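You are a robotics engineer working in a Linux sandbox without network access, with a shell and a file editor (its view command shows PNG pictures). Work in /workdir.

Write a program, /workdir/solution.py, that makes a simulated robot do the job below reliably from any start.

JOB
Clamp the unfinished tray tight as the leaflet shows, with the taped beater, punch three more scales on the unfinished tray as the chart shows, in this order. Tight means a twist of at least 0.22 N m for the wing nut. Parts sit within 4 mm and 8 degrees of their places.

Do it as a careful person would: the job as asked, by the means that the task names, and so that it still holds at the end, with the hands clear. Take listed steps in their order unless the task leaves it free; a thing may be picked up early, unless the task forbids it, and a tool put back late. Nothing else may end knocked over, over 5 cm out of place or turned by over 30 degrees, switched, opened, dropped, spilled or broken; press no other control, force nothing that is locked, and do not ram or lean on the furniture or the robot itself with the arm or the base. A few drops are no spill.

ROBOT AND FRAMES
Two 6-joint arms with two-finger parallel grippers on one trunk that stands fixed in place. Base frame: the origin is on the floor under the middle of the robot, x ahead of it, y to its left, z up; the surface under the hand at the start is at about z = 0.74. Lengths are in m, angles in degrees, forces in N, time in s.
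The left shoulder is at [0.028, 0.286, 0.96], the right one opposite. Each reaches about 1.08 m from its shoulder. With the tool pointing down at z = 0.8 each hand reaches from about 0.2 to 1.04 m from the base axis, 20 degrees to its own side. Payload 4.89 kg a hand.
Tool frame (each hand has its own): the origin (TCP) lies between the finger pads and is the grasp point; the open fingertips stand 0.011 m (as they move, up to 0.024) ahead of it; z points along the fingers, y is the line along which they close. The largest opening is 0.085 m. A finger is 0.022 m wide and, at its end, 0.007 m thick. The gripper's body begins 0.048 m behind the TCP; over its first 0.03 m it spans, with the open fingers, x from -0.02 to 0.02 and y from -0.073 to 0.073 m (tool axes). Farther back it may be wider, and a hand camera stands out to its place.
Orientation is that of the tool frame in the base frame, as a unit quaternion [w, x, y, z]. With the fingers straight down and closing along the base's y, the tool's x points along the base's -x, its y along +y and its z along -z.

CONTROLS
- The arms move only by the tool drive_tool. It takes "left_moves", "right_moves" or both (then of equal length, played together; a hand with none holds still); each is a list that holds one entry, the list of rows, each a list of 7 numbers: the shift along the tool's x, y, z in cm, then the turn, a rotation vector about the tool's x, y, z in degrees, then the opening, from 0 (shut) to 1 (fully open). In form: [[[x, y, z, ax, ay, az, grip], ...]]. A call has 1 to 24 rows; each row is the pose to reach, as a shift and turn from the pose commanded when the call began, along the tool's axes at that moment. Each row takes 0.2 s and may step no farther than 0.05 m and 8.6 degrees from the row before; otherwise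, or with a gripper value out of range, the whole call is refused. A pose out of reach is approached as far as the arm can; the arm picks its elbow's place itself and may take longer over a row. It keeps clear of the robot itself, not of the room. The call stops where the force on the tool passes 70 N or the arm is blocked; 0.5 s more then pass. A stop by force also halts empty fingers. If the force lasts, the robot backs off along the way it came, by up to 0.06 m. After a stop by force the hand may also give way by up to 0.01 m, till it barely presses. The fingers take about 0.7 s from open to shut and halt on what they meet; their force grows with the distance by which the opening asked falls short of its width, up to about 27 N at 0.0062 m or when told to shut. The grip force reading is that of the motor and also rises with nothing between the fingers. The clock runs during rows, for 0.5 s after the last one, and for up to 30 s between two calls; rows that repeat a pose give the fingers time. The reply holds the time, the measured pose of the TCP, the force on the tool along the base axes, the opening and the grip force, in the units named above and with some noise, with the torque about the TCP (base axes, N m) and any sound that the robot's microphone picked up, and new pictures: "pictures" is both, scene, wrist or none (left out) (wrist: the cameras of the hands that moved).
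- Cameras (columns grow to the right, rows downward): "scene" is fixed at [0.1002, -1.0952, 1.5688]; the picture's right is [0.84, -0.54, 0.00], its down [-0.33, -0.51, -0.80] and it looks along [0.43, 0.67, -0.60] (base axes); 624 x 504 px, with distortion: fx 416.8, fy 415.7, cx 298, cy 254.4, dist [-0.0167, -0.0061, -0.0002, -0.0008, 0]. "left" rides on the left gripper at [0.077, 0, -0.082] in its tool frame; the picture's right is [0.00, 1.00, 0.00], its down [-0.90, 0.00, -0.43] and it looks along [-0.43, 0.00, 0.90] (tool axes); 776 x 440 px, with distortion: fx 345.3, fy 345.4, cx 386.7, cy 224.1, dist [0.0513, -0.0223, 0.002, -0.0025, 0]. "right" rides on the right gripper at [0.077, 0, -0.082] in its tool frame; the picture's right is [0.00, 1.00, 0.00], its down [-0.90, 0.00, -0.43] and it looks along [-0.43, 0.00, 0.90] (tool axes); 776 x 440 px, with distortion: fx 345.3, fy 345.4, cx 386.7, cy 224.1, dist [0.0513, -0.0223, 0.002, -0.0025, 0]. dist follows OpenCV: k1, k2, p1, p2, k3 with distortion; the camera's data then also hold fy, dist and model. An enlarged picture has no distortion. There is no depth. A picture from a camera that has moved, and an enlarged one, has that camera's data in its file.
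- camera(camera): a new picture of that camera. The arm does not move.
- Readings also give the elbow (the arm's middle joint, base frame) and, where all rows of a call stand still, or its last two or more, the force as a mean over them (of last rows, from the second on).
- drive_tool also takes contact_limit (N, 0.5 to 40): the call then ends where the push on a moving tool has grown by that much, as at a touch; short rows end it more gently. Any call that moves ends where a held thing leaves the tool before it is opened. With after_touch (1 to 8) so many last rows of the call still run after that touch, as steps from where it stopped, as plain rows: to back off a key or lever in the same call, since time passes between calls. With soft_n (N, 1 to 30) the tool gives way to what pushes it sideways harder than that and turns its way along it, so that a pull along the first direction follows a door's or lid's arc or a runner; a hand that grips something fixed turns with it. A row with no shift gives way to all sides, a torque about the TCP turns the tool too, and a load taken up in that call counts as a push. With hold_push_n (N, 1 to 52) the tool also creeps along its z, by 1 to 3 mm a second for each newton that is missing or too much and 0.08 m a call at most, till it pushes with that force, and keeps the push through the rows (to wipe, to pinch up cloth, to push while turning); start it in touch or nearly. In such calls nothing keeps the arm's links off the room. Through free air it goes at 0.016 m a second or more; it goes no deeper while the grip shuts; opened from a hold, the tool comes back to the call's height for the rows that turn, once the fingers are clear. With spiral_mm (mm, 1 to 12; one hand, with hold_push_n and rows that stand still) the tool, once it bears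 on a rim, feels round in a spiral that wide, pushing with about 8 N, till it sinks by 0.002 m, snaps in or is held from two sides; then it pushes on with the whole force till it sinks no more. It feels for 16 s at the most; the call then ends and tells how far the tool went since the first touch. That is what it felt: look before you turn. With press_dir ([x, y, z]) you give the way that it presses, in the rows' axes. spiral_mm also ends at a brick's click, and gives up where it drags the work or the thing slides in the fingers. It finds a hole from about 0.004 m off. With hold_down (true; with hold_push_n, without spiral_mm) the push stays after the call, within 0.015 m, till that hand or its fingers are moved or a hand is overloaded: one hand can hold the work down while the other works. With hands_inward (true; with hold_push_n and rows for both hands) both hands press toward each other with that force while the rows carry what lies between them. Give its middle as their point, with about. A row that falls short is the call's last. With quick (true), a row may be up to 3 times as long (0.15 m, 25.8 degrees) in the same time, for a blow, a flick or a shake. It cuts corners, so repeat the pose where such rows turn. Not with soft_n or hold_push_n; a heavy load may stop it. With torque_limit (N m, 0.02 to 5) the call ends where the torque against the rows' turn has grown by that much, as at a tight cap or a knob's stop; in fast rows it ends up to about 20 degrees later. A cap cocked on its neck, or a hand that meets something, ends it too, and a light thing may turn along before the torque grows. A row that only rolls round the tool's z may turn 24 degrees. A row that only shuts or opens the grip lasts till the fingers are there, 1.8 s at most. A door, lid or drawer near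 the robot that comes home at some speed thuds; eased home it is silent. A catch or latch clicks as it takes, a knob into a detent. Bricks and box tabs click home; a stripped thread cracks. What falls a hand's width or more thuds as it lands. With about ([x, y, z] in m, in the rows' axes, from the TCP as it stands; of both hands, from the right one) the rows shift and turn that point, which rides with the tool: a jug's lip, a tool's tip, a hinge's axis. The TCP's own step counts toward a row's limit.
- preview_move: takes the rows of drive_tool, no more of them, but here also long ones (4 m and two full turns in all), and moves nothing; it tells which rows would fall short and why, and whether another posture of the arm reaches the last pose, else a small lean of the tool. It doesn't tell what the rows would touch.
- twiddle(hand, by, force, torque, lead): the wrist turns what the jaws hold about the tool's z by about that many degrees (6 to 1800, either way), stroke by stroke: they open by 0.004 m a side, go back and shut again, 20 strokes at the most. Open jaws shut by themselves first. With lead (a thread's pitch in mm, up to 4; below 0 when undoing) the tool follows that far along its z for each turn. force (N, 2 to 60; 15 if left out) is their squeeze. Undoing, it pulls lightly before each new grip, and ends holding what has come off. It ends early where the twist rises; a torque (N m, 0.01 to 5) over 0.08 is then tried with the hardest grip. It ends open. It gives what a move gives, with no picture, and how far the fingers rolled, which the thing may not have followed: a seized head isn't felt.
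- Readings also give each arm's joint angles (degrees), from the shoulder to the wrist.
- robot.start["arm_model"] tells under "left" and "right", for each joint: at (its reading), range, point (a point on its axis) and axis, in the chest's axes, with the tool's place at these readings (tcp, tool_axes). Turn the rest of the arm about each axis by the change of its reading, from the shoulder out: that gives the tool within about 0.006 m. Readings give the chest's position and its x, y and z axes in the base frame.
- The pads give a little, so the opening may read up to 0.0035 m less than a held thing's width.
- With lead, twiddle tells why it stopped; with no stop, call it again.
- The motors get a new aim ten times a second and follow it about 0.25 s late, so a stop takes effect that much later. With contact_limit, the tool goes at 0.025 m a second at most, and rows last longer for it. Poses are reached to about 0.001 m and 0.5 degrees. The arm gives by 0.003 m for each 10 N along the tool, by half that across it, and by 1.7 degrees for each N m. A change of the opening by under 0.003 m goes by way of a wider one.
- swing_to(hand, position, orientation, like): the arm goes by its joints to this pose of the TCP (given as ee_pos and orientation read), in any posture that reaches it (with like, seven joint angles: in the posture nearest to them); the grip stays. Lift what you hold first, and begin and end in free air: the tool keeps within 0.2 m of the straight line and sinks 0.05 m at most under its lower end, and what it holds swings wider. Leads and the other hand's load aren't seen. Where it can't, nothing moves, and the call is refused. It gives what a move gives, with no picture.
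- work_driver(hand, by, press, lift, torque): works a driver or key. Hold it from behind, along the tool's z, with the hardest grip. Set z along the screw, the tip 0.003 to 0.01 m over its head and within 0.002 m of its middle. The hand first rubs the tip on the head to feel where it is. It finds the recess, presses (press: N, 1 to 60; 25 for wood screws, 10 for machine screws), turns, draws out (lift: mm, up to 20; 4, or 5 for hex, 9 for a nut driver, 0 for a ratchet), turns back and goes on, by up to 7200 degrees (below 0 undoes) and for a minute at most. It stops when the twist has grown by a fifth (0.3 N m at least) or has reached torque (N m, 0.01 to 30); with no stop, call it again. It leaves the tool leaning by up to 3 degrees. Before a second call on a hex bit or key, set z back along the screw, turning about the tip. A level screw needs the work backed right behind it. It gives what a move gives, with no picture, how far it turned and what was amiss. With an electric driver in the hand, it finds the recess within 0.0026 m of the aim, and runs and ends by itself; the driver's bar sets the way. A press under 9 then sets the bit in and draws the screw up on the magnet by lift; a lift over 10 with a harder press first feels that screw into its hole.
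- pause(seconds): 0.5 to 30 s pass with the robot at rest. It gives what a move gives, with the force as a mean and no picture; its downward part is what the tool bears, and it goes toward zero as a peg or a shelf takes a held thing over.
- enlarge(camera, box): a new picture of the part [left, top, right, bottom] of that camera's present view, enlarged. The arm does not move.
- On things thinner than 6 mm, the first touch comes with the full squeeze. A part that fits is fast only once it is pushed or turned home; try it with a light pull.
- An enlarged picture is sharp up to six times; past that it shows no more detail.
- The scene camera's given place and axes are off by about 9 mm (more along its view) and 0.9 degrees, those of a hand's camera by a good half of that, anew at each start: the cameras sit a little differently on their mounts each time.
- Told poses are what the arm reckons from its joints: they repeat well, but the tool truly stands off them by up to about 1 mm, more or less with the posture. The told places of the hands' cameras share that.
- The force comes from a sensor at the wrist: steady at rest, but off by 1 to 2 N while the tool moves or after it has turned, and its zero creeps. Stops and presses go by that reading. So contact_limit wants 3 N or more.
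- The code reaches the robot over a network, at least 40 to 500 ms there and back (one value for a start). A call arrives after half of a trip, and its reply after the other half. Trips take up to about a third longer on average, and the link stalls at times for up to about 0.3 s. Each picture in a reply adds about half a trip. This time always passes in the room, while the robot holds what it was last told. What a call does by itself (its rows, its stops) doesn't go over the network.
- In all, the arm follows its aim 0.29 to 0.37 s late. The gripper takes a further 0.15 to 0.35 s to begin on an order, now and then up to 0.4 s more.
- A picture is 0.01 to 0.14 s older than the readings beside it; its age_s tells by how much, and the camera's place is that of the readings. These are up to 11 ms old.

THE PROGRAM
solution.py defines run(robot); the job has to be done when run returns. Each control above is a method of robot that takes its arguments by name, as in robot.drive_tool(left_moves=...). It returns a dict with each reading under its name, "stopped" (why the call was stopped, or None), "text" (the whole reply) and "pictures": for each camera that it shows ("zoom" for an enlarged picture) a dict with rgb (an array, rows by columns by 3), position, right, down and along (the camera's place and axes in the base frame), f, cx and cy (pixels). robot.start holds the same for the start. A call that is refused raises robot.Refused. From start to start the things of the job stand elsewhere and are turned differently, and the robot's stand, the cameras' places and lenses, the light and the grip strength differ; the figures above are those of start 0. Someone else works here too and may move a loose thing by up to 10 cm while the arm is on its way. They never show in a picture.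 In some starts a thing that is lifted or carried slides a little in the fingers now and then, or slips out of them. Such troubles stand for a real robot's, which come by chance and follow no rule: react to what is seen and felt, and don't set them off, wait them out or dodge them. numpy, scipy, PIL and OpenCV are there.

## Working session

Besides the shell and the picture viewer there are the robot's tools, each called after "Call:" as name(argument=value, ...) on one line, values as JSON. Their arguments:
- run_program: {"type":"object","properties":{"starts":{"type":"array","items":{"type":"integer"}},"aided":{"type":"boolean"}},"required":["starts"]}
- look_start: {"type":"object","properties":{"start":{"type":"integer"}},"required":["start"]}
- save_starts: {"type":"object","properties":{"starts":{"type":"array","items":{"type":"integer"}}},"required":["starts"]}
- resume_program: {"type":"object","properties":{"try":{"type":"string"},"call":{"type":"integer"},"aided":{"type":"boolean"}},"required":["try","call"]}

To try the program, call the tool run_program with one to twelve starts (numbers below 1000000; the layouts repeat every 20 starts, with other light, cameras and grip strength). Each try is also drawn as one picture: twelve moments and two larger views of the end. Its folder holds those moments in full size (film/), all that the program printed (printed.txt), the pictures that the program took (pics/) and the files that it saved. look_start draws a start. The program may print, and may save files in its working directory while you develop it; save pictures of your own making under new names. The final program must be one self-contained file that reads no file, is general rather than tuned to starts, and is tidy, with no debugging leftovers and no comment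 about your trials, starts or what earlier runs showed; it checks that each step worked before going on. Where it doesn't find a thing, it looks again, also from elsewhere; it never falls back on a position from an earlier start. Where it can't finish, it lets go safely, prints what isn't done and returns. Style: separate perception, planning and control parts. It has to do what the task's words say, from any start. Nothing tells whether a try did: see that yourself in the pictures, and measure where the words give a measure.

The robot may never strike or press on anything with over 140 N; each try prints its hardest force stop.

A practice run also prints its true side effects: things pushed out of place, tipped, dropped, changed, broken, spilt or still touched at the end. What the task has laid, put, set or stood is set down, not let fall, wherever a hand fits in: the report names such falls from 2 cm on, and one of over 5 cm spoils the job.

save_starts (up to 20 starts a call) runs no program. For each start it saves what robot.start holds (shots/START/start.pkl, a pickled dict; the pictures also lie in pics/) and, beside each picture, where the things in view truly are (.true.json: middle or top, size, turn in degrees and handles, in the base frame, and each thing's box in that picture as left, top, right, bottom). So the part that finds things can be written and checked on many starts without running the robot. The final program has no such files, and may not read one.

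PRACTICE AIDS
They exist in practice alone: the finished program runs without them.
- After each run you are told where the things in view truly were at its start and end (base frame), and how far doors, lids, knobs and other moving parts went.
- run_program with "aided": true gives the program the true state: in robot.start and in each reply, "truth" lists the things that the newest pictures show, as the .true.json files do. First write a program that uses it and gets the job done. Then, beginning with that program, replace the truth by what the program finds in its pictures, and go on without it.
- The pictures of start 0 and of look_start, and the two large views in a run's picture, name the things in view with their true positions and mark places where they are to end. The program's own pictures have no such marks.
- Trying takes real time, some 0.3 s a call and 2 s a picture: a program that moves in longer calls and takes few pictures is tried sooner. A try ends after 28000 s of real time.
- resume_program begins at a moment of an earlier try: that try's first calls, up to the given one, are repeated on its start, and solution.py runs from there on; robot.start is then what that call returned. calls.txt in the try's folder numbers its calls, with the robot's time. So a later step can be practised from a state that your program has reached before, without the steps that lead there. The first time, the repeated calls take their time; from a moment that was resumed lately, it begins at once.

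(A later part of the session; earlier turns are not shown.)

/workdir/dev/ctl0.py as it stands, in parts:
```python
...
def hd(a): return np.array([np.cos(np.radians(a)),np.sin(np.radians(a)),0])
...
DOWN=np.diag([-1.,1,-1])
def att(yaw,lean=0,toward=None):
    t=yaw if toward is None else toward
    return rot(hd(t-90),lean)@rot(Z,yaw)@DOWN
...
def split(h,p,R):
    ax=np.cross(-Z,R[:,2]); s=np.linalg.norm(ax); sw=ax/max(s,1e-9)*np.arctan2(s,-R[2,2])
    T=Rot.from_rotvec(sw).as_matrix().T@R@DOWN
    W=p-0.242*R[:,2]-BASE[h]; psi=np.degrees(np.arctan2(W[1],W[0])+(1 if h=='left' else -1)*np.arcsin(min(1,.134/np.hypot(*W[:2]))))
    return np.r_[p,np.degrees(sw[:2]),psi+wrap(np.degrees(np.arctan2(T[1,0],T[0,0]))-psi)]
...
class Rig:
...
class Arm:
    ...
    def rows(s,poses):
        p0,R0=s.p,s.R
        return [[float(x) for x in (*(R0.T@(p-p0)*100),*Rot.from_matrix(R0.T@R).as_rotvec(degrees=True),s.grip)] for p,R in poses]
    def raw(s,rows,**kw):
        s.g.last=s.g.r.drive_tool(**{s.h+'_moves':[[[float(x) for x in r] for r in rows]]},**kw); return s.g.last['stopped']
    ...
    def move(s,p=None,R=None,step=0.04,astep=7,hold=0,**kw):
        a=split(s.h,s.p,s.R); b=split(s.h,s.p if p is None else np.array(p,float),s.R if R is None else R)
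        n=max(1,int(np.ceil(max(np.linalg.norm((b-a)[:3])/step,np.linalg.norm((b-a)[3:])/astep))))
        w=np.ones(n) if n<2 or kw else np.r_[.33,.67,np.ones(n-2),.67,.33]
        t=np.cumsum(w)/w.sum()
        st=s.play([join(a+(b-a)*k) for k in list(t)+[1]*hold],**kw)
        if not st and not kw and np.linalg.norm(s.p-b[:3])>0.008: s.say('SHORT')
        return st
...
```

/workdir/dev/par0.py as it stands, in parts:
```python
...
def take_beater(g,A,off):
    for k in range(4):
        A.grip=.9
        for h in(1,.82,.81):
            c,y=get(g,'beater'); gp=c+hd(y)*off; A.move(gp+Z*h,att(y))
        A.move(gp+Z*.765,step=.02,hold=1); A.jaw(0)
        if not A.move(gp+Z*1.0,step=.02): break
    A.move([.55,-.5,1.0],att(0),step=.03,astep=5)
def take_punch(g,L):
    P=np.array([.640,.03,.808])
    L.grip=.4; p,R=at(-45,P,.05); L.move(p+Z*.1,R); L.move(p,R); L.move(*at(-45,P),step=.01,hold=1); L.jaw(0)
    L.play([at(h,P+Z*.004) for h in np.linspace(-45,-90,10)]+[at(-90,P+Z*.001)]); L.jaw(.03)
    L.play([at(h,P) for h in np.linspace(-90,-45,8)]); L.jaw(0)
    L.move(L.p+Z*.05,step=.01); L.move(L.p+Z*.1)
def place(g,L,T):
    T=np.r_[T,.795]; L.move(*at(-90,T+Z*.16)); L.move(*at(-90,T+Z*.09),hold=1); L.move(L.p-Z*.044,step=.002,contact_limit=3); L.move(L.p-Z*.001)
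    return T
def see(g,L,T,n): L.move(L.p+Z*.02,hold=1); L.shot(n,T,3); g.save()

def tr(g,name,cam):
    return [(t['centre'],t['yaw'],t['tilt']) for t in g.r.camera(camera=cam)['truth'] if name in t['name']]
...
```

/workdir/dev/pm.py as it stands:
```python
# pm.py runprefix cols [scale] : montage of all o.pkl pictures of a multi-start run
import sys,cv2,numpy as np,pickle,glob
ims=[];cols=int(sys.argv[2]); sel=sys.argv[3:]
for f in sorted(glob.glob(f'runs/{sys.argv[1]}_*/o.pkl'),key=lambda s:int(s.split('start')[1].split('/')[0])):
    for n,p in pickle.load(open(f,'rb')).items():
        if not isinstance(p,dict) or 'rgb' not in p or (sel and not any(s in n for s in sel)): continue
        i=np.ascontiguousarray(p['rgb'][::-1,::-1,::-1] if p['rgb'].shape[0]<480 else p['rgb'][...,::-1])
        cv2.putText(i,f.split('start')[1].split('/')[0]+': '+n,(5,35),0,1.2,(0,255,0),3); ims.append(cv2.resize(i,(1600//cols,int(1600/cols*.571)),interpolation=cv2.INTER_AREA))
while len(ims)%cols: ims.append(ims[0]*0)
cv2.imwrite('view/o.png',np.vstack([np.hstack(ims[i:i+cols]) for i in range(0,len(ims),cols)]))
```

Call:
run_program(starts=[28,48,68,88,108,128], aided=true)

```text
start 28: the program ran to its end; ended at 231 s after 140 calls; force stops 5, the hardest at 116 N; side effects: bench punch tipped; picture: runs/034_start28/film.png
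truly, at the start (base frame, m): ring pad middle [0.694, -0.155, 0.747], turned -172.0 degrees; unfinished tray middle [0.729, -0.612, 0.761], turned -92.0 degrees; clamp strap middle [0.304, -0.046, 0.746], turned -41.0 degrees; clamp strap middle [0.349, -0.402, 0.746], turned -36.0 degrees; wing nut middle [0.294, 0.052, 0.753], turned 45.0 degrees; wing nut middle [0.454, -0.404, 0.753], turned 147.0 degrees; taped beater middle [0.524, 0.15, 0.755], turned -8.0 degrees; orange punch middle [0.639, 0.03, 0.796], turned 0.0 degrees; clamping leaflet middle [0.914, -0.184, 0.873], turned -90.0 degrees
truly, at the end (base frame, m): unfinished tray middle [0.456, -0.132, 0.805], turned -115.0 degrees; clamp strap middle [0.304, -0.046, 0.746], turned -41.0 degrees; clamp strap middle [0.349, -0.402, 0.746], turned -36.0 degrees; wing nut middle [0.294, 0.052, 0.753], turned 45.0 degrees; wing nut middle [0.454, -0.404, 0.753], turned 147.0 degrees; taped beater middle [0.604, -0.13, 0.847], turned -143.0 degrees; orange punch middle [0.497, -0.119, 0.802], turned 5.0 degrees; clamping leaflet middle [0.914, -0.184, 0.873], turned -90.0 degrees
stopped in row 3 (right hand): the force on the tool passed its limit at 72 N (the readings are from after the stop); th
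(0, 0.07, 1) [(0.0, 90, 3)] [([0.494, -0.171, 1.012], 2.0, 91)] [([0.505, -0.167, 0.845], -89.0, 1)] 25.6
STOP 137.4 [ 0.49   -0.1597  0.9622] stopped in row 1 (left hand): the held thing left the tool; the comman
stopped in row 3 (left hand): the force on the tool passed its limit at 93 N (the readings are from after the stop) (han
stopped in row 3 (left hand): the force on the tool passed its limit at 116 N (the readings are from after the stop); th
SHORT 158.1 [ 0.416  -0.1029  0.9911] [89.5  1.9  0.6] F [ 6.1  2.4 -3.2] T [0.15 0.31 0.9 ] w 0.03 25.3
(0, 0.07, 3) [(2.0, 90, 90), (-11.0, 91, 90), (-27.0, 179, 90)] [([0.471, -0.124, 0.975], -41.0, 179)] [([0.493, -0.115, 0.802], 85.0, 90)] 25.8
SHORT 169.6 [ 0.4783 -0.1587  0.95  ] [-57.    0.  -91.9] F [ 17.1   5.7 -31.2] T [-1.93 -1.03 -1.32] w 0.0 0.0
SHORT 171.6 [ 0.4734 -0.157   0.9037] [-54.1   2.2 -89.2] F [12.7  7.4 -2.4] T [-0.63  0.68 -1.05] w 0.0 0.1
stopped in row 3 (right hand): the force on the tool passed its limit at 80 N (the readings are from after the stop) (ha
stopped in row 3 (right hand): the force on the tool passed its limit at 70 N (the readings are from after the stop); th
SHORT 195.1 [0.418  0.0232 0.9987] [89.8  0.9  0.6] F [5.6 2.6 0.4] T [-0.02 -0.02  0.85] w 0.0 14.4 right hand out of reach, approached as far as the arm can: row 1 (row 1: the arm would mee
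(0.025, 0.07, 3) [(-49.0, 179, 90), (-56.0, 162, 90), (-76.0, 45, 90)] [([0.491, -0.149, 0.942], -97.0, 130)] [([0.495, -0.118, 0.802], -40.0, 90)] 14.4
SHORT 197.0 [ 0.4766 -0.1521  0.8783] [-58.4   5.4 -89.7] F [ 0.5  1.  -1.6] T [-0.17  0.09 -0.06] w 0.0 0.0 left hand out of reach, approached as far as the arm can: row 1 (row 1: the arm would meet
SHORT 198.4 [ 0.4766 -0.1521  0.8783] [-58.4   5.4 -89.7] F [ 0.4  0.5 -1.8] T [-0.17  0.09 -0.04] w 0.0 0.2 left hand out of reach, approached as far as the arm can: row 1 (row 1: the arm would meet
SHORT 199.8 [ 0.4766 -0.1521  0.8783] [-58.4   5.4 -89.7] F [ 0.6  0.7 -1.5] T [-0.13  0.09 -0.07] w 0.0 0.1 left hand out of reach, approached as far as the arm can: row 1 (row 1: the arm would meet
(0, 0.05, 3) [(-99.0, 138, 90), (-100.0, 138, 90), (-100.0, 138, 90)] [([0.604, -0.13, 0.847], -143.0, 83)] [([0.497, -0.119, 0.802], 5.0, 90)] 14.7

start 48: the program ran to its end; ended at 300 s after 163 calls; force stops 13, the hardest at 314 N; side effects: bench punch tipped; the machine was left at fault (fault bench tray); picture: runs/034_start48/film.png
truly, at the start (base frame, m): ring pad middle [0.694, -0.155, 0.747], turned -172.0 degrees; unfinished tray middle [0.729, -0.612, 0.761], turned -92.0 degrees; clamp strap middle [0.304, -0.046, 0.746], turned -41.0 degrees; clamp strap middle [0.349, -0.402, 0.746], turned -36.0 degrees; wing nut middle [0.294, 0.052, 0.753], turned 45.0 degrees; wing nut middle [0.454, -0.404, 0.753], turned 147.0 degrees; taped beater middle [0.524, 0.15, 0.755], turned -8.0 degrees; orange punch middle [0.639, 0.03, 0.796], turned 0.0 degrees; clamping leaflet middle [0.914, -0.184, 0.873], turned -90.0 degrees
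truly, at the end (base frame, m): ring pad middle [0.451, -0.13, 0.777], turned -171.0 degrees; unfinished tray middle [0.586, -0.161, 0.792], turned -88.0 degrees; clamp strap middle [0.349, -0.402, 0.746], turned -36.0 degrees; wing nut middle [0.294, 0.052, 0.753], turned 45.0 degrees; wing nut middle [0.454, -0.404, 0.753], turned 147.0 degrees; taped beater middle [0.766, -0.363, 0.919], turned 43.0 degrees; orange punch middle [0.792, -0.342, 0.746], turned 171.0 degrees; clamping leaflet middle [0.954, -0.18, 0.873], turned -90.0 degrees
m
stopped in row 3 (right hand): the force on the tool passed its limit at 98 N (the readings are from after the stop); th
SHORT 157.6 [ 0.4303 -0.18    1.0126] [89.   0.6 -3.2] F [ 0.2 -2.7 -3.4] T [-0.11  0.19  0.1 ] w 0.0467 40.7
(0.025, 0.085, 1) [(3.0, 90, 5)] [([0.475, -0.168, 1.01], 3.0, 89)] [([0.506, -0.166, 0.843], -91.0, 7)] 40.7
stopped in row 3 (right hand): the force on the tool passed its limit at 231 N (the readings are from after the stop); t
stopped in row 3 (right hand): the force on the tool passed its limit at 286 N (the readings are from after the stop); t
SHORT 187.0 [ 0.3555 -0.105   0.9675] [91.  -0.8 -1.5] F [ 0.3 -2.7 -3.9] T [0.15 0.18 0.1 ] w 0.0467 40.7
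stopped in row 3 (right hand): the force on the tool passed its limit at 314 N (the readings are from after the stop); t
(0.025, 0.085, 3) [(3.0, 90, 90), (-47.0, 90, 90), (-47.0, 90, 91)] [([0.428, -0.146, 0.977], -49.0, 90)] [([0.656, -0.117, 0.783], 18.0, 88)] 41.1
stopped in row 3 (right hand): the force on the tool passed its limit at 70 N (the readings are from after the stop); th
SHORT 222.5 [ 0.558  -0.1191  1.067 ] [90.3  0.   4.9] F [ 0.6 -2.4 -3.1] T [-0.11  0.23  0.16] w 0.0486 41.1
stopped in row 3 (right hand): the force on the tool passed its limit at 70 N (the readings are from after the stop); th
stopped in row 3 (right hand): the force on the tool passed its limit at 132 N (the readings are from after the stop); t
(0.05, 0.085, 3) [(-49.0, 90, 80), (15.0, 98, 84), (36.0, 91, 81)] [([0.623, -0.138, 0.928], 32.0, 91)] [([0.792, -0.342, 0.746], 171.0, 90)] 40.8
stopped in row 3 (right hand): the force on the tool passed its limit at 143 N (the readings are from after the stop); t
stopped in row 3 (right hand): the force on the tool passed its limit at 157 N (the readings are from after the stop); t
stopped in row 3 (right hand): the force on the tool passed its limit at 138 N (the readings are from after the stop); t
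stopped in row 3 (right hand): the force on the tool passed its limit at 139 N (the readings are from after the stop); t
stopped in row 3 (right hand): the force on the tool passed its limit at 192 N (the readings are from after the stop); t
stopped in row 3 (right hand): the force on the tool passed its limit at 150 N (the readings are from after the stop); t
(0.01, 0.07, 6) [(32.0, 90, 90), (39.0, 89, 90), (40.0, 90, 90), (41.0, 89, 90), (41.0, 90, 90), (42.0, 91, 90)] [([0.766, -0.363, 0.918], 43.0, 90)] [([0.792, -0.342, 0.746], 171.0, 90)] 40.3

start 68: the program crashed; ended at 50 s after 29 calls; force stops 0; side effects: none; picture: runs/034_start68/film.png
truly, at the start (base frame, m): ring pad middle [0.694, -0.155, 0.747], turned -172.0 degrees; unfinished tray middle [0.729, -0.612, 0.761], turned -92.0 degrees; clamp strap middle [0.304, -0.046, 0.746], turned -41.0 degrees; clamp strap middle [0.349, -0.402, 0.746], turned -36.0 degrees; wing nut middle [0.294, 0.052, 0.753], turned 45.0 degrees; wing nut middle [0.454, -0.404, 0.753], turned 147.0 degrees; taped beater middle [0.524, 0.15, 0.755], turned -8.0 degrees; orange punch middle [0.639, 0.03, 0.796], turned 0.0 degrees
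truly, at the end (base frame, m): ring pad middle [0.456, -0.131, 0.777], turned -172.0 degrees; unfinished tray middle [0.664, -0.59, 0.761], turned -92.0 degrees; clamp strap middle [0.304, -0.046, 0.746], turned -41.0 degrees; clamp strap middle [0.349, -0.402, 0.746], turned -36.0 degrees; wing nut middle [0.294, 0.052, 0.753], turned 45.0 degrees; wing nut middle [0.454, -0.404, 0.753], turned 147.0 degrees; taped beater middle [0.524, 0.15, 0.755], turned -8.0 degrees; orange punch middle [0.639, 0.03, 0.796], turned 0.0 degrees
Traceback (most recent call last):
  File "solution.py", line 148, in run
    i=index(robot); g,L,A,B=prep(robot)
                            ~~~~^^^^^^^
  File "solution.py", line 117, in prep
    A.move(np.r_[(A.p+B-c)[:2],.8195],R,step=.005); A.jaw(.03); A.move(A.p-R[:,2]*.06);A.move(A.p+Z*.15); A.move([.5,-.1,1.05],DOWN)
    ~~~~~~^^^^^^^^^^^^^^^^^^^^^^^^^^^^^^^^^^^^^^^^
  File "solution.py", line 56, in move
    st=s.play([join(a+(b-a)*k) for k in list(t)+[1]*hold],**kw)
  File "solution.py", line 48, in play
    if s.raw(s.rows(poses[i:i+22]),**kw):
       ~~~~~^^^^^^^^^^^^^^^^^^^^^^^^^^^^
  File "solution.py", line 45, in raw
    s.g.last=s.g.r.drive_tool(**{s.h+'_moves':[[[float(x) for x in r] for r in rows]]},**kw); return s.g.last['stopped']
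             ~~~~~~~~~~~~~~~~^^^^^^^^^^^^^^^^^^^^^^^^^^^^^^^^^^^^^^^^^^^^^^^^^^^^^^^^^^^^^^^
Refused: row 1 steps farther than a row can; nothing moved

start 88: the program crashed; ended at 52 s after 30 calls; force stops 0; side effects: none; picture: runs/034_start88/film.png
truly, at the start (base frame, m): ring pad middle [0.694, -0.155, 0.747], turned -172.0 degrees; unfinished tray middle [0.729, -0.612, 0.761], turned -92.0 degrees; clamp strap middle [0.304, -0.046, 0.746], turned -41.0 degrees; clamp strap middle [0.349, -0.402, 0.746], turned -36.0 degrees; wing nut middle [0.294, 0.052, 0.753], turned 45.0 degrees; wing nut middle [0.454, -0.404, 0.753], turned 147.0 degrees; taped beater middle [0.524, 0.15, 0.755], turned -8.0 degrees; orange punch middle [0.639, 0.03, 0.796], turned 0.0 degrees; clamping leaflet middle [0.914, -0.184, 0.873], turned -90.0 degrees
truly, at the end (base frame, m): ring pad middle [0.456, -0.131, 0.777], turned -172.0 degrees; unfinished tray middle [0.743, -0.617, 0.761], turned -90.0 degrees; clamp strap middle [0.304, -0.046, 0.746], turned -41.0 degrees; clamp strap middle [0.349, -0.402, 0.746], turned -36.0 degrees; wing nut middle [0.294, 0.052, 0.753], turned 45.0 degrees; wing nut middle [0.454, -0.404, 0.753], turned 147.0 degrees; taped beater middle [0.524, 0.15, 0.755], turned -8.0 degrees; orange punch middle [0.639, 0.03, 0.796], turned 0.0 degrees
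STOP 37.7 [ 0.5875 -0.5611  0.9751] stopped in row 1 (right hand): the held thing left the tool; the comma
Traceback (most recent call last):
  File "solution.py", line 148, in run
    i=index(robot); g,L,A,B=prep(robot)
                            ~~~~^^^^^^^
  File "solution.py", line 117, in prep
    A.move(np.r_[(A.p+B-c)[:2],.8195],R,step=.005); A.jaw(.03); A.move(A.p-R[:,2]*.06);A.move(A.p+Z*.15); A.move([.5,-.1,1.05],DOWN)
    ~~~~~~^^^^^^^^^^^^^^^^^^^^^^^^^^^^^^^^^^^^^^^^
  File "solution.py", line 56, in move
    st=s.play([join(a+(b-a)*k) for k in list(t)+[1]*hold],**kw)
  File "solution.py", line 48, in play
    if s.raw(s.rows(poses[i:i+22]),**kw):
       ~~~~~^^^^^^^^^^^^^^^^^^^^^^^^^^^^
  File "solution.py", line 45, in raw
    s.g.last=s.g.r.drive_tool(**{s.h+'_moves':[[[float(x) for x in r] for r in rows]]},**kw); return s.g.last['stopped']
             ~~~~~~~~~~~~~~~~^^^^^^^^^^^^^^^^^^^^^^^^^^^^^^^^^^^^^^^^^^^^^^^^^^^^^^^^^^^^^^^
Refused: row 1 steps farther than a row can; nothing moved

start 108: the program ran to its end; ended at 233 s after 154 calls; force stops 12, the hardest at 133 N; side effects: bench punch tipped; the machine was left at fault (fault bench tray); picture: runs/034_start108/film.png
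truly, at the start (base frame, m): ring pad middle [0.694, -0.155, 0.747], turned -172.0 degrees; unfinished tray middle [0.729, -0.612, 0.761], turned -92.0 degrees; clamp strap middle [0.304, -0.046, 0.746], turned -41.0 degrees; clamp strap middle [0.349, -0.402, 0.746], turned -36.0 degrees; wing nut middle [0.294, 0.052, 0.753], turned 45.0 degrees; wing nut middle [0.454, -0.404, 0.753], turned 147.0 degrees; taped beater middle [0.524, 0.15, 0.755], turned -8.0 degrees; orange punch middle [0.639, 0.03, 0.796], turned 0.0 degrees; clamping leaflet middle [0.914, -0.184, 0.873], turned -90.0 degrees
truly, at the end (base frame, m): unfinished tray middle [0.51, -0.152, 0.809], turned -127.0 degrees; clamp strap middle [0.304, -0.046, 0.746], turned -41.0 degrees; clamp strap middle [0.349, -0.402, 0.746], turned -36.0 degrees; wing nut middle [0.294, 0.052, 0.753], turned 45.0 degrees; taped beater middle [0.439, -0.136, 0.979], turned -48.0 degrees; orange punch middle [0.464, -0.15, 0.804], turned -13.0 degrees; clamping leaflet middle [0.914, -0.184, 0.873], turned -90.0 degrees
stopped in row 3 (right hand): the force on the tool passed its limit at 127 N (the readings are from after the stop); t
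SHORT 125.7 [ 0.4296 -0.185   1.0116] [89.6  0.6 -2.4] F [-0.3 -2.1 -2.2] T [-0.25  0.19 -0.05] w 0.0468 38.1
(0.025, 0.085, 1) [(3.0, 90, 1)] [([0.469, -0.174, 1.01], 1.0, 90)] [([0.507, -0.168, 0.844], -89.0, 1)] 38.1
stopped in row 3 (right hand): the force on the tool passed its limit at 70 N (the readings are from after the stop); th
stopped in row 3 (right hand): the force on the tool passed its limit at 70 N (the readings are from after the stop); th
SHORT 149.4 [ 0.4057 -0.1779  1.0155] [89.6  0.  -3.1] F [-0.7 -1.9 -2.9] T [-0.13  0.24 -0.08] w 0.0468 37.2
stopped in row 3 (right hand): the force on the tool passed its limit at 70 N (the readings are from after the stop); th
(0.025, 0.085, 3) [(1.0, 90, 1), (-1.0, 89, 1), (-2.0, 90, 1)] [([0.458, -0.167, 1.014], -2.0, 90)] [([0.492, -0.168, 0.845], -89.0, 1)] 37.8
stopped in row 3 (right hand): the force on the tool passed its limit at 70 N (the readings are from after the stop); th
stopped in row 3 (right hand): the force on the tool passed its limit at 70 N (the readings are from after the stop); th
stopped in row 3 (right hand): the force on the tool passed its limit at 70 N (the readings are from after the stop); th
SHORT 185.5 [ 0.3489 -0.173   1.0166] [91.   0.5 -2.1] F [-0.3 -1.5 -2.7] T [-0.14  0.29 -0.05] w 0.0468 38.4
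(0.05, 0.085, 3) [(-2.0, 90, 0), (-3.0, 91, 0), (-4.0, 90, 2)] [([0.414, -0.17, 1.014], -5.0, 91)] [([0.475, -0.169, 0.848], -89.0, 1)] 38.4
stopped in row 3 (left hand): the force on the tool passed its limit at 71 N (the readings are from after the stop); the
stopped in row 3 (right hand): the force on the tool passed its limit at 70 N (the readings are from after the stop); th
stopped in row 3 (right hand): the force on the tool passed its limit at 70 N (the readings are from after the stop); th
stopped in row 3 (right hand): the force on the tool passed its limit at 133 N (the readings are from after the stop); t
stopped in row 3 (left hand): the force on the tool passed its limit at 86 N (the readings are from after the stop) (han
(0.01, 0.07, 6) [(-5.0, 90, 90), (-27.0, 91, 90), (-28.0, 90, 90), (-29.0, 91, 91), (-34.0, 90, 91), (-42.0, 90, 91)] [([0.44, -0.136, 0.975], -48.0, 90)] [([0.464, -0.15, 0.804], -13.0, 91)] 38.9

start 128: the program ran to its end; ended at 242 s after 125 calls; force stops 1, the hardest at 70 N; side effects: bench punch is still touched; picture: runs/034_start128/film.png
truly, at the start (base frame, m): ring pad middle [0.694, -0.155, 0.747], turned -172.0 degrees; unfinished tray middle [0.729, -0.612, 0.761], turned -92.0 degrees; clamp strap middle [0.304, -0.046, 0.746], turned -41.0 degrees; clamp strap middle [0.349, -0.402, 0.746], turned -36.0 degrees; wing nut middle [0.294, 0.052, 0.753], turned 45.0 degrees; wing nut middle [0.454, -0.404, 0.753], turned 147.0 degrees; taped beater middle [0.524, 0.15, 0.755], turned -8.0 degrees; orange punch middle [0.639, 0.03, 0.796], turned 0.0 degrees
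truly, at the end (base frame, m): unfinished tray middle [0.456, -0.132, 0.805], turned -115.0 degrees; clamp strap middle [0.304, -0.046, 0.746], turned -41.0 degrees; clamp strap middle [0.349, -0.402, 0.746], turned -36.0 degrees; wing nut middle [0.294, 0.052, 0.753], turned 45.0 degrees; wing nut middle [0.454, -0.404, 0.753], turned 147.0 degrees; taped beater middle [0.478, -0.275, 0.841], turned -5.0 degrees; orange punch middle [0.46, -0.172, 0.862], turned -89.0 degrees
SHORT 127.4 [ 0.506  -0.1598  0.9003] [-55.4   0.  -90.4] F [-1.2  1.7 18.6] T [-0.18 -0.06  0.04] w 0.0104 20.6
stopped in row 3 (right hand): the force on the tool passed its limit at 70 N (the readings are from after the stop) (ha
(0, 0.07, 1) [(0.0, 1, 0)] [([0.486, -0.168, 1.006], 0.0, 1)] [([0.506, -0.169, 0.847], -89.0, 2)] 20.7
(0.02, 0.07, 1) [(0.0, 0, 2)] [([0.444, -0.17, 0.982], 0.0, 56)] [([0.489, -0.171, 0.844], -89.0, 3)] 20.7
SHORT 189.5 [ 0.601  -0.6025  1.0416] [0.2 0.5 0.2] F [-0.6 -0.1 -3.4] T [ 0.02  0.07 -0.01] w 0.042 19.7
stopped in row 3 (right hand): the held thing left the tool; the commanded pose is now the measured one
(0, 0.055, 1) [(0.0, 48, 3)] [([0.478, -0.275, 0.841], -5.0, 0)] [([0.474, -0.171, 0.843], -89.0, 4)] 16.7
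(0.02, 0.085, 1) [(-5.0, 0, 4)] [([0.478, -0.275, 0.841], -5.0, 0)] [([0.46, -0.172, 0.843], -89.0, 4)] 17.3
```

```bash
cd /workdir; python dev/pm.py $(ls runs | tail -1 | cut -c1-3) 4
```

```text
(no output)
```

View /workdir/view/o.png

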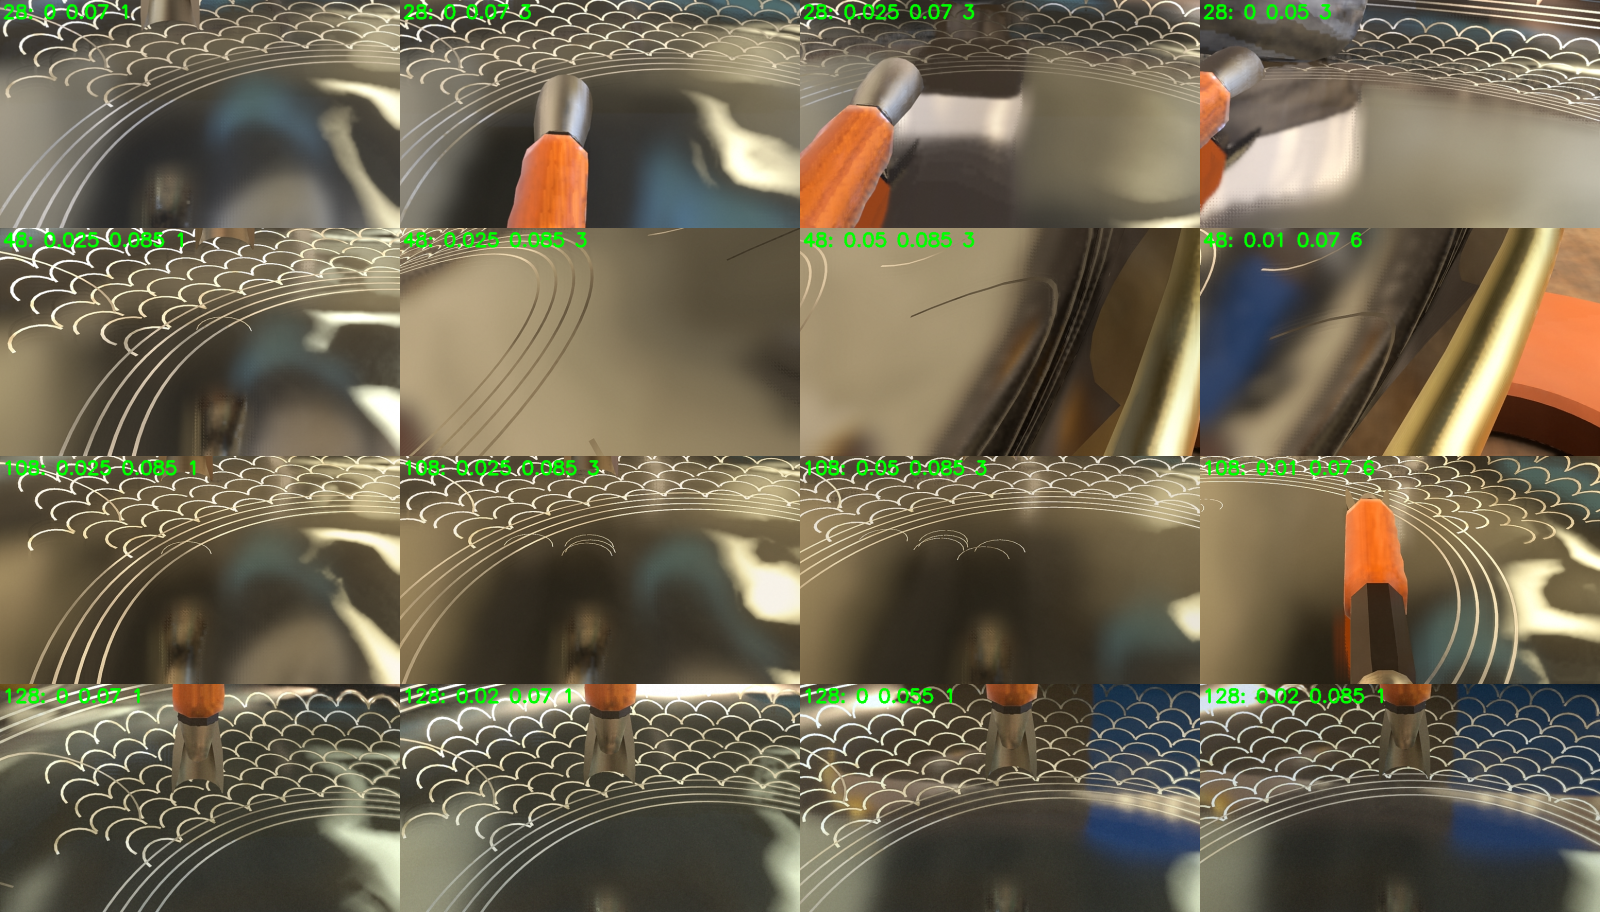

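```bash
cd /workdir
cat > dev/th.py <<'EOF'
import sys,cv2,numpy as np,pickle,glob
ims=[]
for pat in sys.argv[1:]:
  for f in sorted(glob.glob(f'runs/{pat}/o.pkl'),key=lambda s:int(s.split('start')[1].split('/')[0])):
    for n,p in pickle.load(open(f,'rb')).items():
        if not isinstance(p,dict) or 'rgb' not in p: continue
        i=np.ascontiguousarray(p['rgb'][::-1,::-1,::-1][150:250,290:490]); i=cv2.resize(i,None,fx=2,fy=2,interpolation=cv2.INTER_CUBIC)
        cv2.putText(i,f[5:8]+'-'+f.split('start')[1].split('/')[0]+': '+n,(5,190),0,.6,(0,255,0),2); ims.append(i)
while len(ims)%4: ims.append(ims[0]*0)
cv2.imwrite('view/o.png',np.vstack([np.hstack(ims[i:i+4]) for i in range(0,len(ims),4)]))
EOF
python dev/th.py '033_*' 031_start108 031_start168 034_start108
```

```text
(no output)
```

View /workdir/view/o.png

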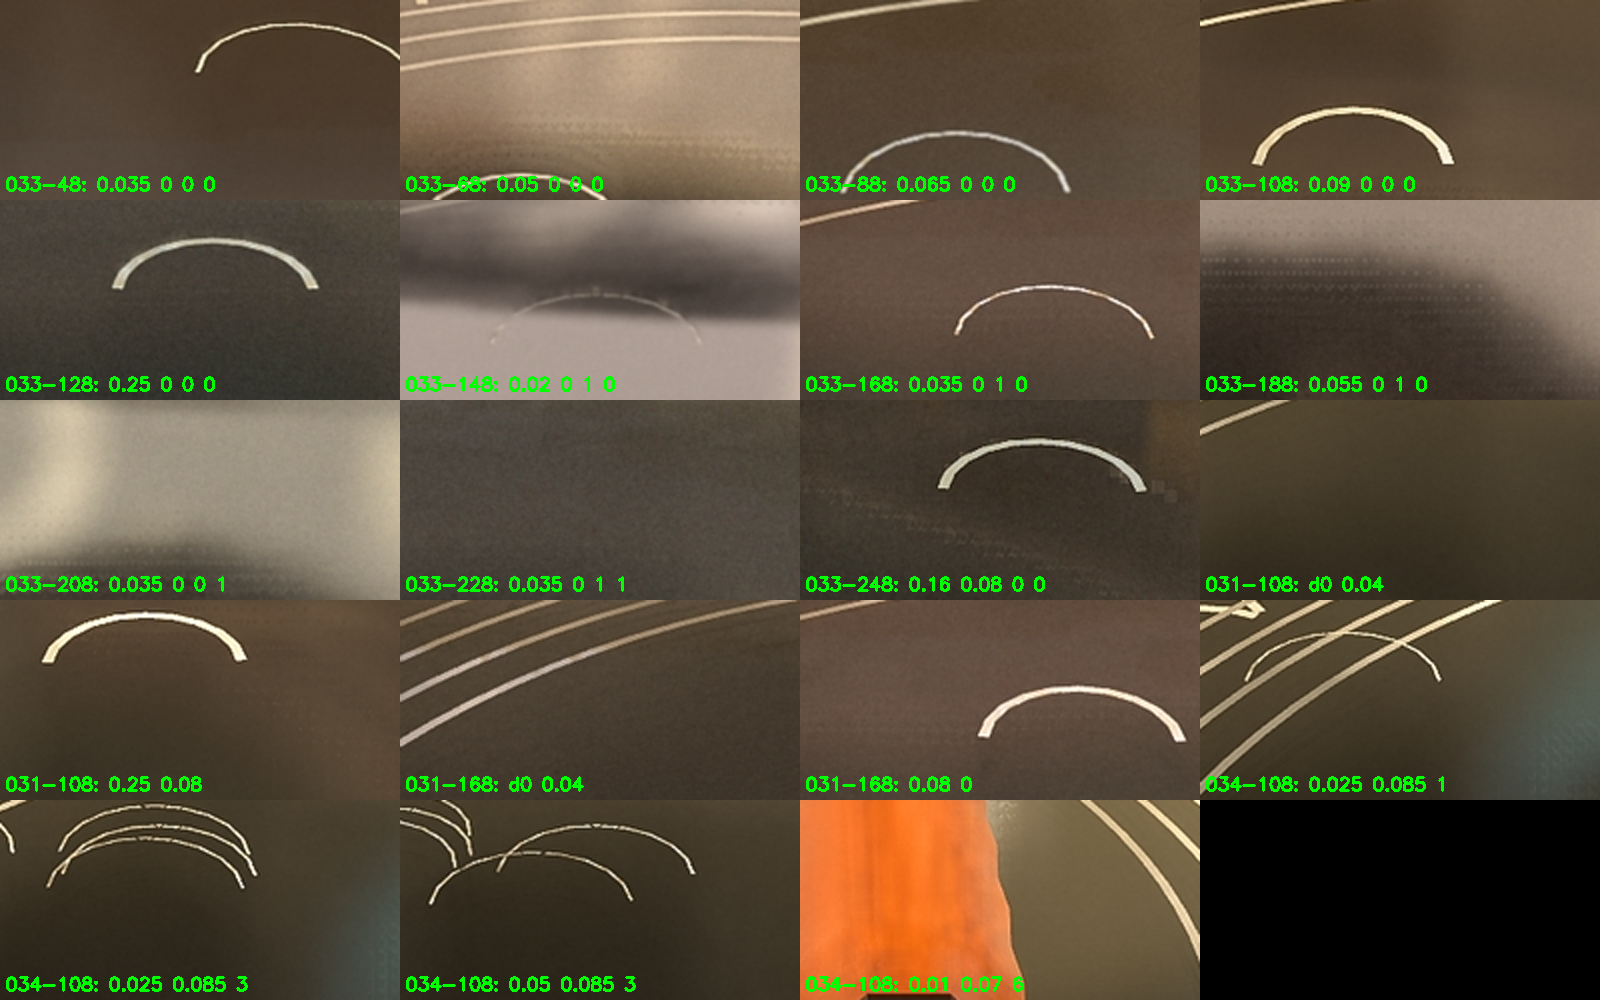

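```bash
cd /workdir
cat dev/ctl0.py dev/pun0.py dev/par0.py > solution.py; cat >> solution.py <<'EOF'
def run(robot):
    g=Rig(robot); L=Arm(g,'left'); A=Arm(g,'right'); L.move([.35,.55,1.1],DOWN)
    take_beater(g,A,.02); take_punch(g,L)
    for k,(d,ov,pitch,N) in enumerate([(.11,.085,0,1),(.15,.085,0,1),(.16,.085,20,1),(.13,.06,20,2),(.18,.06,23,1)]):
        for n in range(N):
            A.move([.6,-.52,1.05],att(150)); A.move([.64,-.52,.87]); A.move([.64,-.52,.765],step=.02,hold=1); A.move([.6,-.52,1.05],step=.03)
            if not n: T=place(g,L,[.51-.015*k,-.17])
            A.move(T+[-d,0,.22],att(180),step=.03,hold=1)
            (c,y,t),=tr(g,'beater','right'); (q,_,tp),=tr(g,'punch','left')
            if L.w<.005 or A.w<.04: return
            p=A.p+np.r_[q[:2],q[2]+.048+.015]-(c+hd(y)*(.02-d))
            ps=[(p+Z*(h-ov),att(180,(h-ov)/.148*pitch,0)) for h in(.295,.148,0,.147)]
            A.move(*ps[0],step=.03,hold=1); t0=g.last['time_s']; st=A.raw(A.rows(ps[1:]),quick=True); dt=g.last['time_s']-t0
            if st: print(st[:120])
            A.move(p+Z*.1,att(180))
            print((d,ov,pitch),round(dt,1),t,tp,tr(g,'beater','right'),tr(g,'punch','left'),L.F)
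        see(g,L,T,f'{d} {ov} {pitch} {N}')
EOF
```

```text
(no output)
```

Call:
resume_program(try="014_start8", call=340, aided=true)

```text
start 8: the program ran to its end; ended at 932 s after 125 calls; force stops 0; side effects: bench punch is still touched; picture: runs/035_start8/film.png
truly, at the start (base frame, m): ring pad middle [0.694, -0.155, 0.747], turned -172.0 degrees; unfinished tray middle [0.729, -0.612, 0.761], turned -92.0 degrees; clamp strap middle [0.304, -0.046, 0.746], turned -41.0 degrees; clamp strap middle [0.349, -0.402, 0.746], turned -36.0 degrees; wing nut middle [0.294, 0.052, 0.753], turned 45.0 degrees; wing nut middle [0.454, -0.404, 0.753], turned 147.0 degrees; taped beater middle [0.524, 0.15, 0.755], turned -8.0 degrees; orange punch middle [0.639, 0.03, 0.796], turned 0.0 degrees; clamping leaflet middle [0.914, -0.184, 0.873], turned -90.0 degrees
truly, at the end (base frame, m): unfinished tray middle [0.455, -0.132, 0.805], turned -89.0 degrees; clamp strap middle [0.455, -0.31, 0.831], turned -90.0 degrees; wing nut middle [0.455, -0.309, 0.85], turned -21.0 degrees; taped beater middle [0.29, -0.168, 1.008], turned -180.0 degrees; orange punch middle [0.45, -0.168, 0.862], turned -90.0 degrees
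(0.11, 0.085, 0) 1.5 7 3 [([0.419, -0.168, 1.015], 180.0, 17)] [([0.51, -0.168, 0.843], -90.0, 3)] [0.1 0.1 2.7]
(0.15, 0.085, 0) 1.5 0 3 [([0.365, -0.169, 1.015], -180.0, 18)] [([0.496, -0.169, 0.843], -89.0, 2)] [-0.5  0.9  3.4]
(0.16, 0.085, 20) 1.7 2 3 [([0.338, -0.169, 1.013], -180.0, 16)] [([0.48, -0.168, 0.843], -90.0, 3)] [ 0.1 -0.2  3.6]
(0.13, 0.06, 20) 1.5 3 3 [([0.357, -0.168, 1.01], 180.0, 5)] [([0.466, -0.168, 0.843], -90.0, 2)] [0.5 0.9 3.5]
SHORT 882.6 [ 0.6005 -0.5186  1.0421] [  0.2   0.2 150.5] F [ 1.3  1.6 -5. ] T [-0.16  0.29 -0.06] w 0.0469 28.0
(0.13, 0.06, 20) 2.4 0 2 [([0.356, -0.168, 1.007], -180.0, 5)] [([0.465, -0.168, 0.843], -90.0, 2)] [-0.2 -0.4  3.5]
SHORT 909.2 [ 0.6012 -0.5206  1.042 ] [ -0.2  -0.2 150. ] F [ 1.4  1.4 -4.4] T [-0.13  0.28 -0.08] w 0.0469 28.1
(0.18, 0.06, 23) 1.5 1 2 [([0.29, -0.168, 1.008], -180.0, 5)] [([0.45, -0.168, 0.843], -90.0, 2)] [0.2 0.6 3.8]
```

```bash
cd /workdir; python dev/pm.py $(ls runs | tail -1 | cut -c1-3) 3
```

```text
(no output)
```

View /workdir/view/o.png

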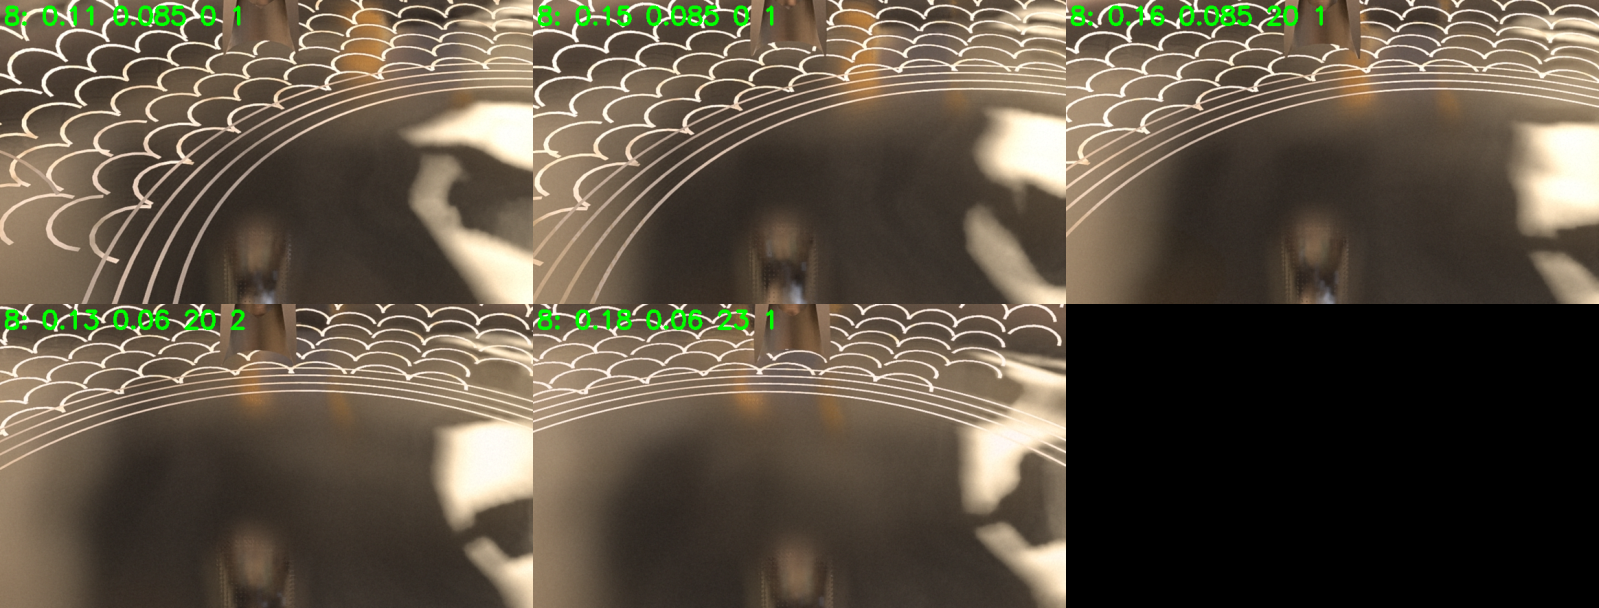

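```bash
cd /workdir
cat dev/ctl0.py dev/pun0.py dev/par0.py > solution.py; cat >> solution.py <<'EOF'
def run(robot):
    g=Rig(robot); L=Arm(g,'left'); A=Arm(g,'right'); L.move([.35,.55,1.1],DOWN)
    take_beater(g,A,-.02); take_punch(g,L); d=.1
    for k,(ov,pitch,N) in enumerate([(.085,0,1),(.1,0,1),(.09,22,1),(.085,0,3),(.09,22,2),(.07,0,4)]):
        T=place(g,L,[.4-.015*(k%3),-.18+.012*(k//3)])
        for n in range(N):
            q=T+[0,.002,.121]
            A.move(q+[0,0,.14],DOWN); A.move(q+[.1,0,.1]); A.move(q+[.1,0,0],step=.025); A.move(q+[.1,0,.04]); A.move(q+[-d,0,.1],hold=1)
            (c,y,t),=tr(g,'beater','right'); (q,_,tp),=tr(g,'punch','left')
            if L.w<.005 or A.w<.04: return
            p=A.p+np.r_[q[:2],q[2]+.048+.015]-(c+hd(y)*(-.02+d))
            ps=[(p+Z*(h-ov),att(0,(h-ov)/.148*pitch,0)) for h in(.295,.148,0,.147)]
            A.move(*ps[0],step=.03,hold=1); t0=g.last['time_s']; st=A.raw(A.rows(ps[1:]),quick=True); dt=g.last['time_s']-t0
            if st: print(st[:120])
            A.move(p+Z*.1,DOWN)
            print((ov,pitch),round(dt,1),t,tp,p,tr(g,'beater','right'),tr(g,'punch','left'),L.F)
        see(g,L,T,f'{ov} {pitch} {N}')
EOF
```

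```text
(no output)
```

Call:
resume_program(try="014_start8", call=340, aided=true)

```text
start 8: the program ran to its end; ended at 999 s after 202 calls; force stops 1, the hardest at 70 N; side effects: bench punch is still touched; the machine was left at fault (fault bench tray); picture: runs/036_start8/film.png
truly, at the start (base frame, m): ring pad middle [0.694, -0.155, 0.747], turned -172.0 degrees; unfinished tray middle [0.729, -0.612, 0.761], turned -92.0 degrees; clamp strap middle [0.304, -0.046, 0.746], turned -41.0 degrees; clamp strap middle [0.349, -0.402, 0.746], turned -36.0 degrees; wing nut middle [0.294, 0.052, 0.753], turned 45.0 degrees; wing nut middle [0.454, -0.404, 0.753], turned 147.0 degrees; taped beater middle [0.524, 0.15, 0.755], turned -8.0 degrees; orange punch middle [0.639, 0.03, 0.796], turned 0.0 degrees; clamping leaflet middle [0.914, -0.184, 0.873], turned -90.0 degrees
truly, at the end (base frame, m): unfinished tray middle [0.455, -0.133, 0.805], turned -89.0 degrees; clamp strap middle [0.454, 0.049, 0.832], turned 86.0 degrees; clamp strap middle [0.455, -0.31, 0.831], turned -90.0 degrees; wing nut middle [0.455, -0.309, 0.85], turned -21.0 degrees; taped beater middle [0.29, -0.167, 1.009], turned 0.0 degrees; orange punch middle [0.371, -0.166, 0.862], turned -90.0 degrees
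(0.085, 0) 1.6 0 4 [ 0.3013 -0.1785  0.9164] [([0.316, -0.179, 1.019], 0.0, 30)] [([0.401, -0.178, 0.843], -90.0, 4)] [ 0.  -0.4  4.1]
stopped in row 3 (right hand): the force on the tool passed its limit at 70 N (the readings are from after the stop); th
(0.1, 0) 1.5 1 4 [ 0.2829 -0.1775  0.9187] [([0.3, -0.176, 1.026], 0.0, 25)] [([0.386, -0.177, 0.843], -90.0, 5)] [-0.5  0.3  0.4]
(0.09, 22) 1.6 5 5 [ 0.2694 -0.179   0.9056] [([0.29, -0.179, 1.012], 0.0, 14)] [([0.37, -0.178, 0.843], -90.0, 5)] [0.2 0.1 3.7]
(0.085, 0) 1.6 6 5 [ 0.2998 -0.1663  0.9037] [([0.315, -0.166, 1.016], 0.0, 34)] [([0.4, -0.166, 0.843], -90.0, 5)] [-0.2 -0.3  3. ]
(0.085, 0) 1.6 3 5 [ 0.2982 -0.1663  0.9113] [([0.316, -0.166, 1.019], 0.0, 28)] [([0.4, -0.165, 0.843], -90.0, 5)] [-0.4  0.4  4.1]
(0.085, 0) 1.5 1 5 [ 0.2956 -0.1651  0.9158] [([0.316, -0.165, 1.018], 0.0, 23)] [([0.4, -0.165, 0.843], -90.0, 6)] [ 0.2 -0.1  3.5]
(0.09, 22) 2.6 6 6 [ 0.2769 -0.1672  0.9197] [([0.3, -0.167, 1.015], 0.0, 15)] [([0.386, -0.166, 0.843], -90.0, 6)] [-0.2  0.1  4.1]
(0.09, 22) 1.5 1 6 [ 0.2794 -0.1666  0.9203] [([0.302, -0.166, 1.02], 0.0, 26)] [([0.386, -0.166, 0.842], -90.0, 6)] [-0.6  0.5  3.7]
(0.07, 0) 1.6 4 6 [ 0.2641 -0.1678  0.9255] [([0.29, -0.168, 1.015], 0.0, 17)] [([0.371, -0.166, 0.843], -90.0, 6)] [-0.4 -0.1  3.5]
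(0.07, 0) 1.6 3 6 [ 0.2642 -0.1674  0.9259] [([0.291, -0.167, 1.016], 0.0, 16)] [([0.37, -0.167, 0.842], -90.0, 6)] [-0.7  0.4  4.2]
(0.07, 0) 1.6 4 6 [ 0.2623 -0.1677  0.925 ] [([0.289, -0.167, 1.015], 0.0, 17)] [([0.37, -0.166, 0.842], -90.0, 7)] [-0.1  0.2  4. ]
(0.07, 0) 1.6 5 7 [ 0.2618 -0.1675  0.9264] [([0.29, -0.167, 1.009], 0.0, 11)] [([0.37, -0.166, 0.842], -90.0, 7)] [-0.5  0.5  4.7]
```

```bash
cd /workdir; python dev/pm.py $(ls runs | tail -1 | cut -c1-3) 2
```

```text
(no output)
```

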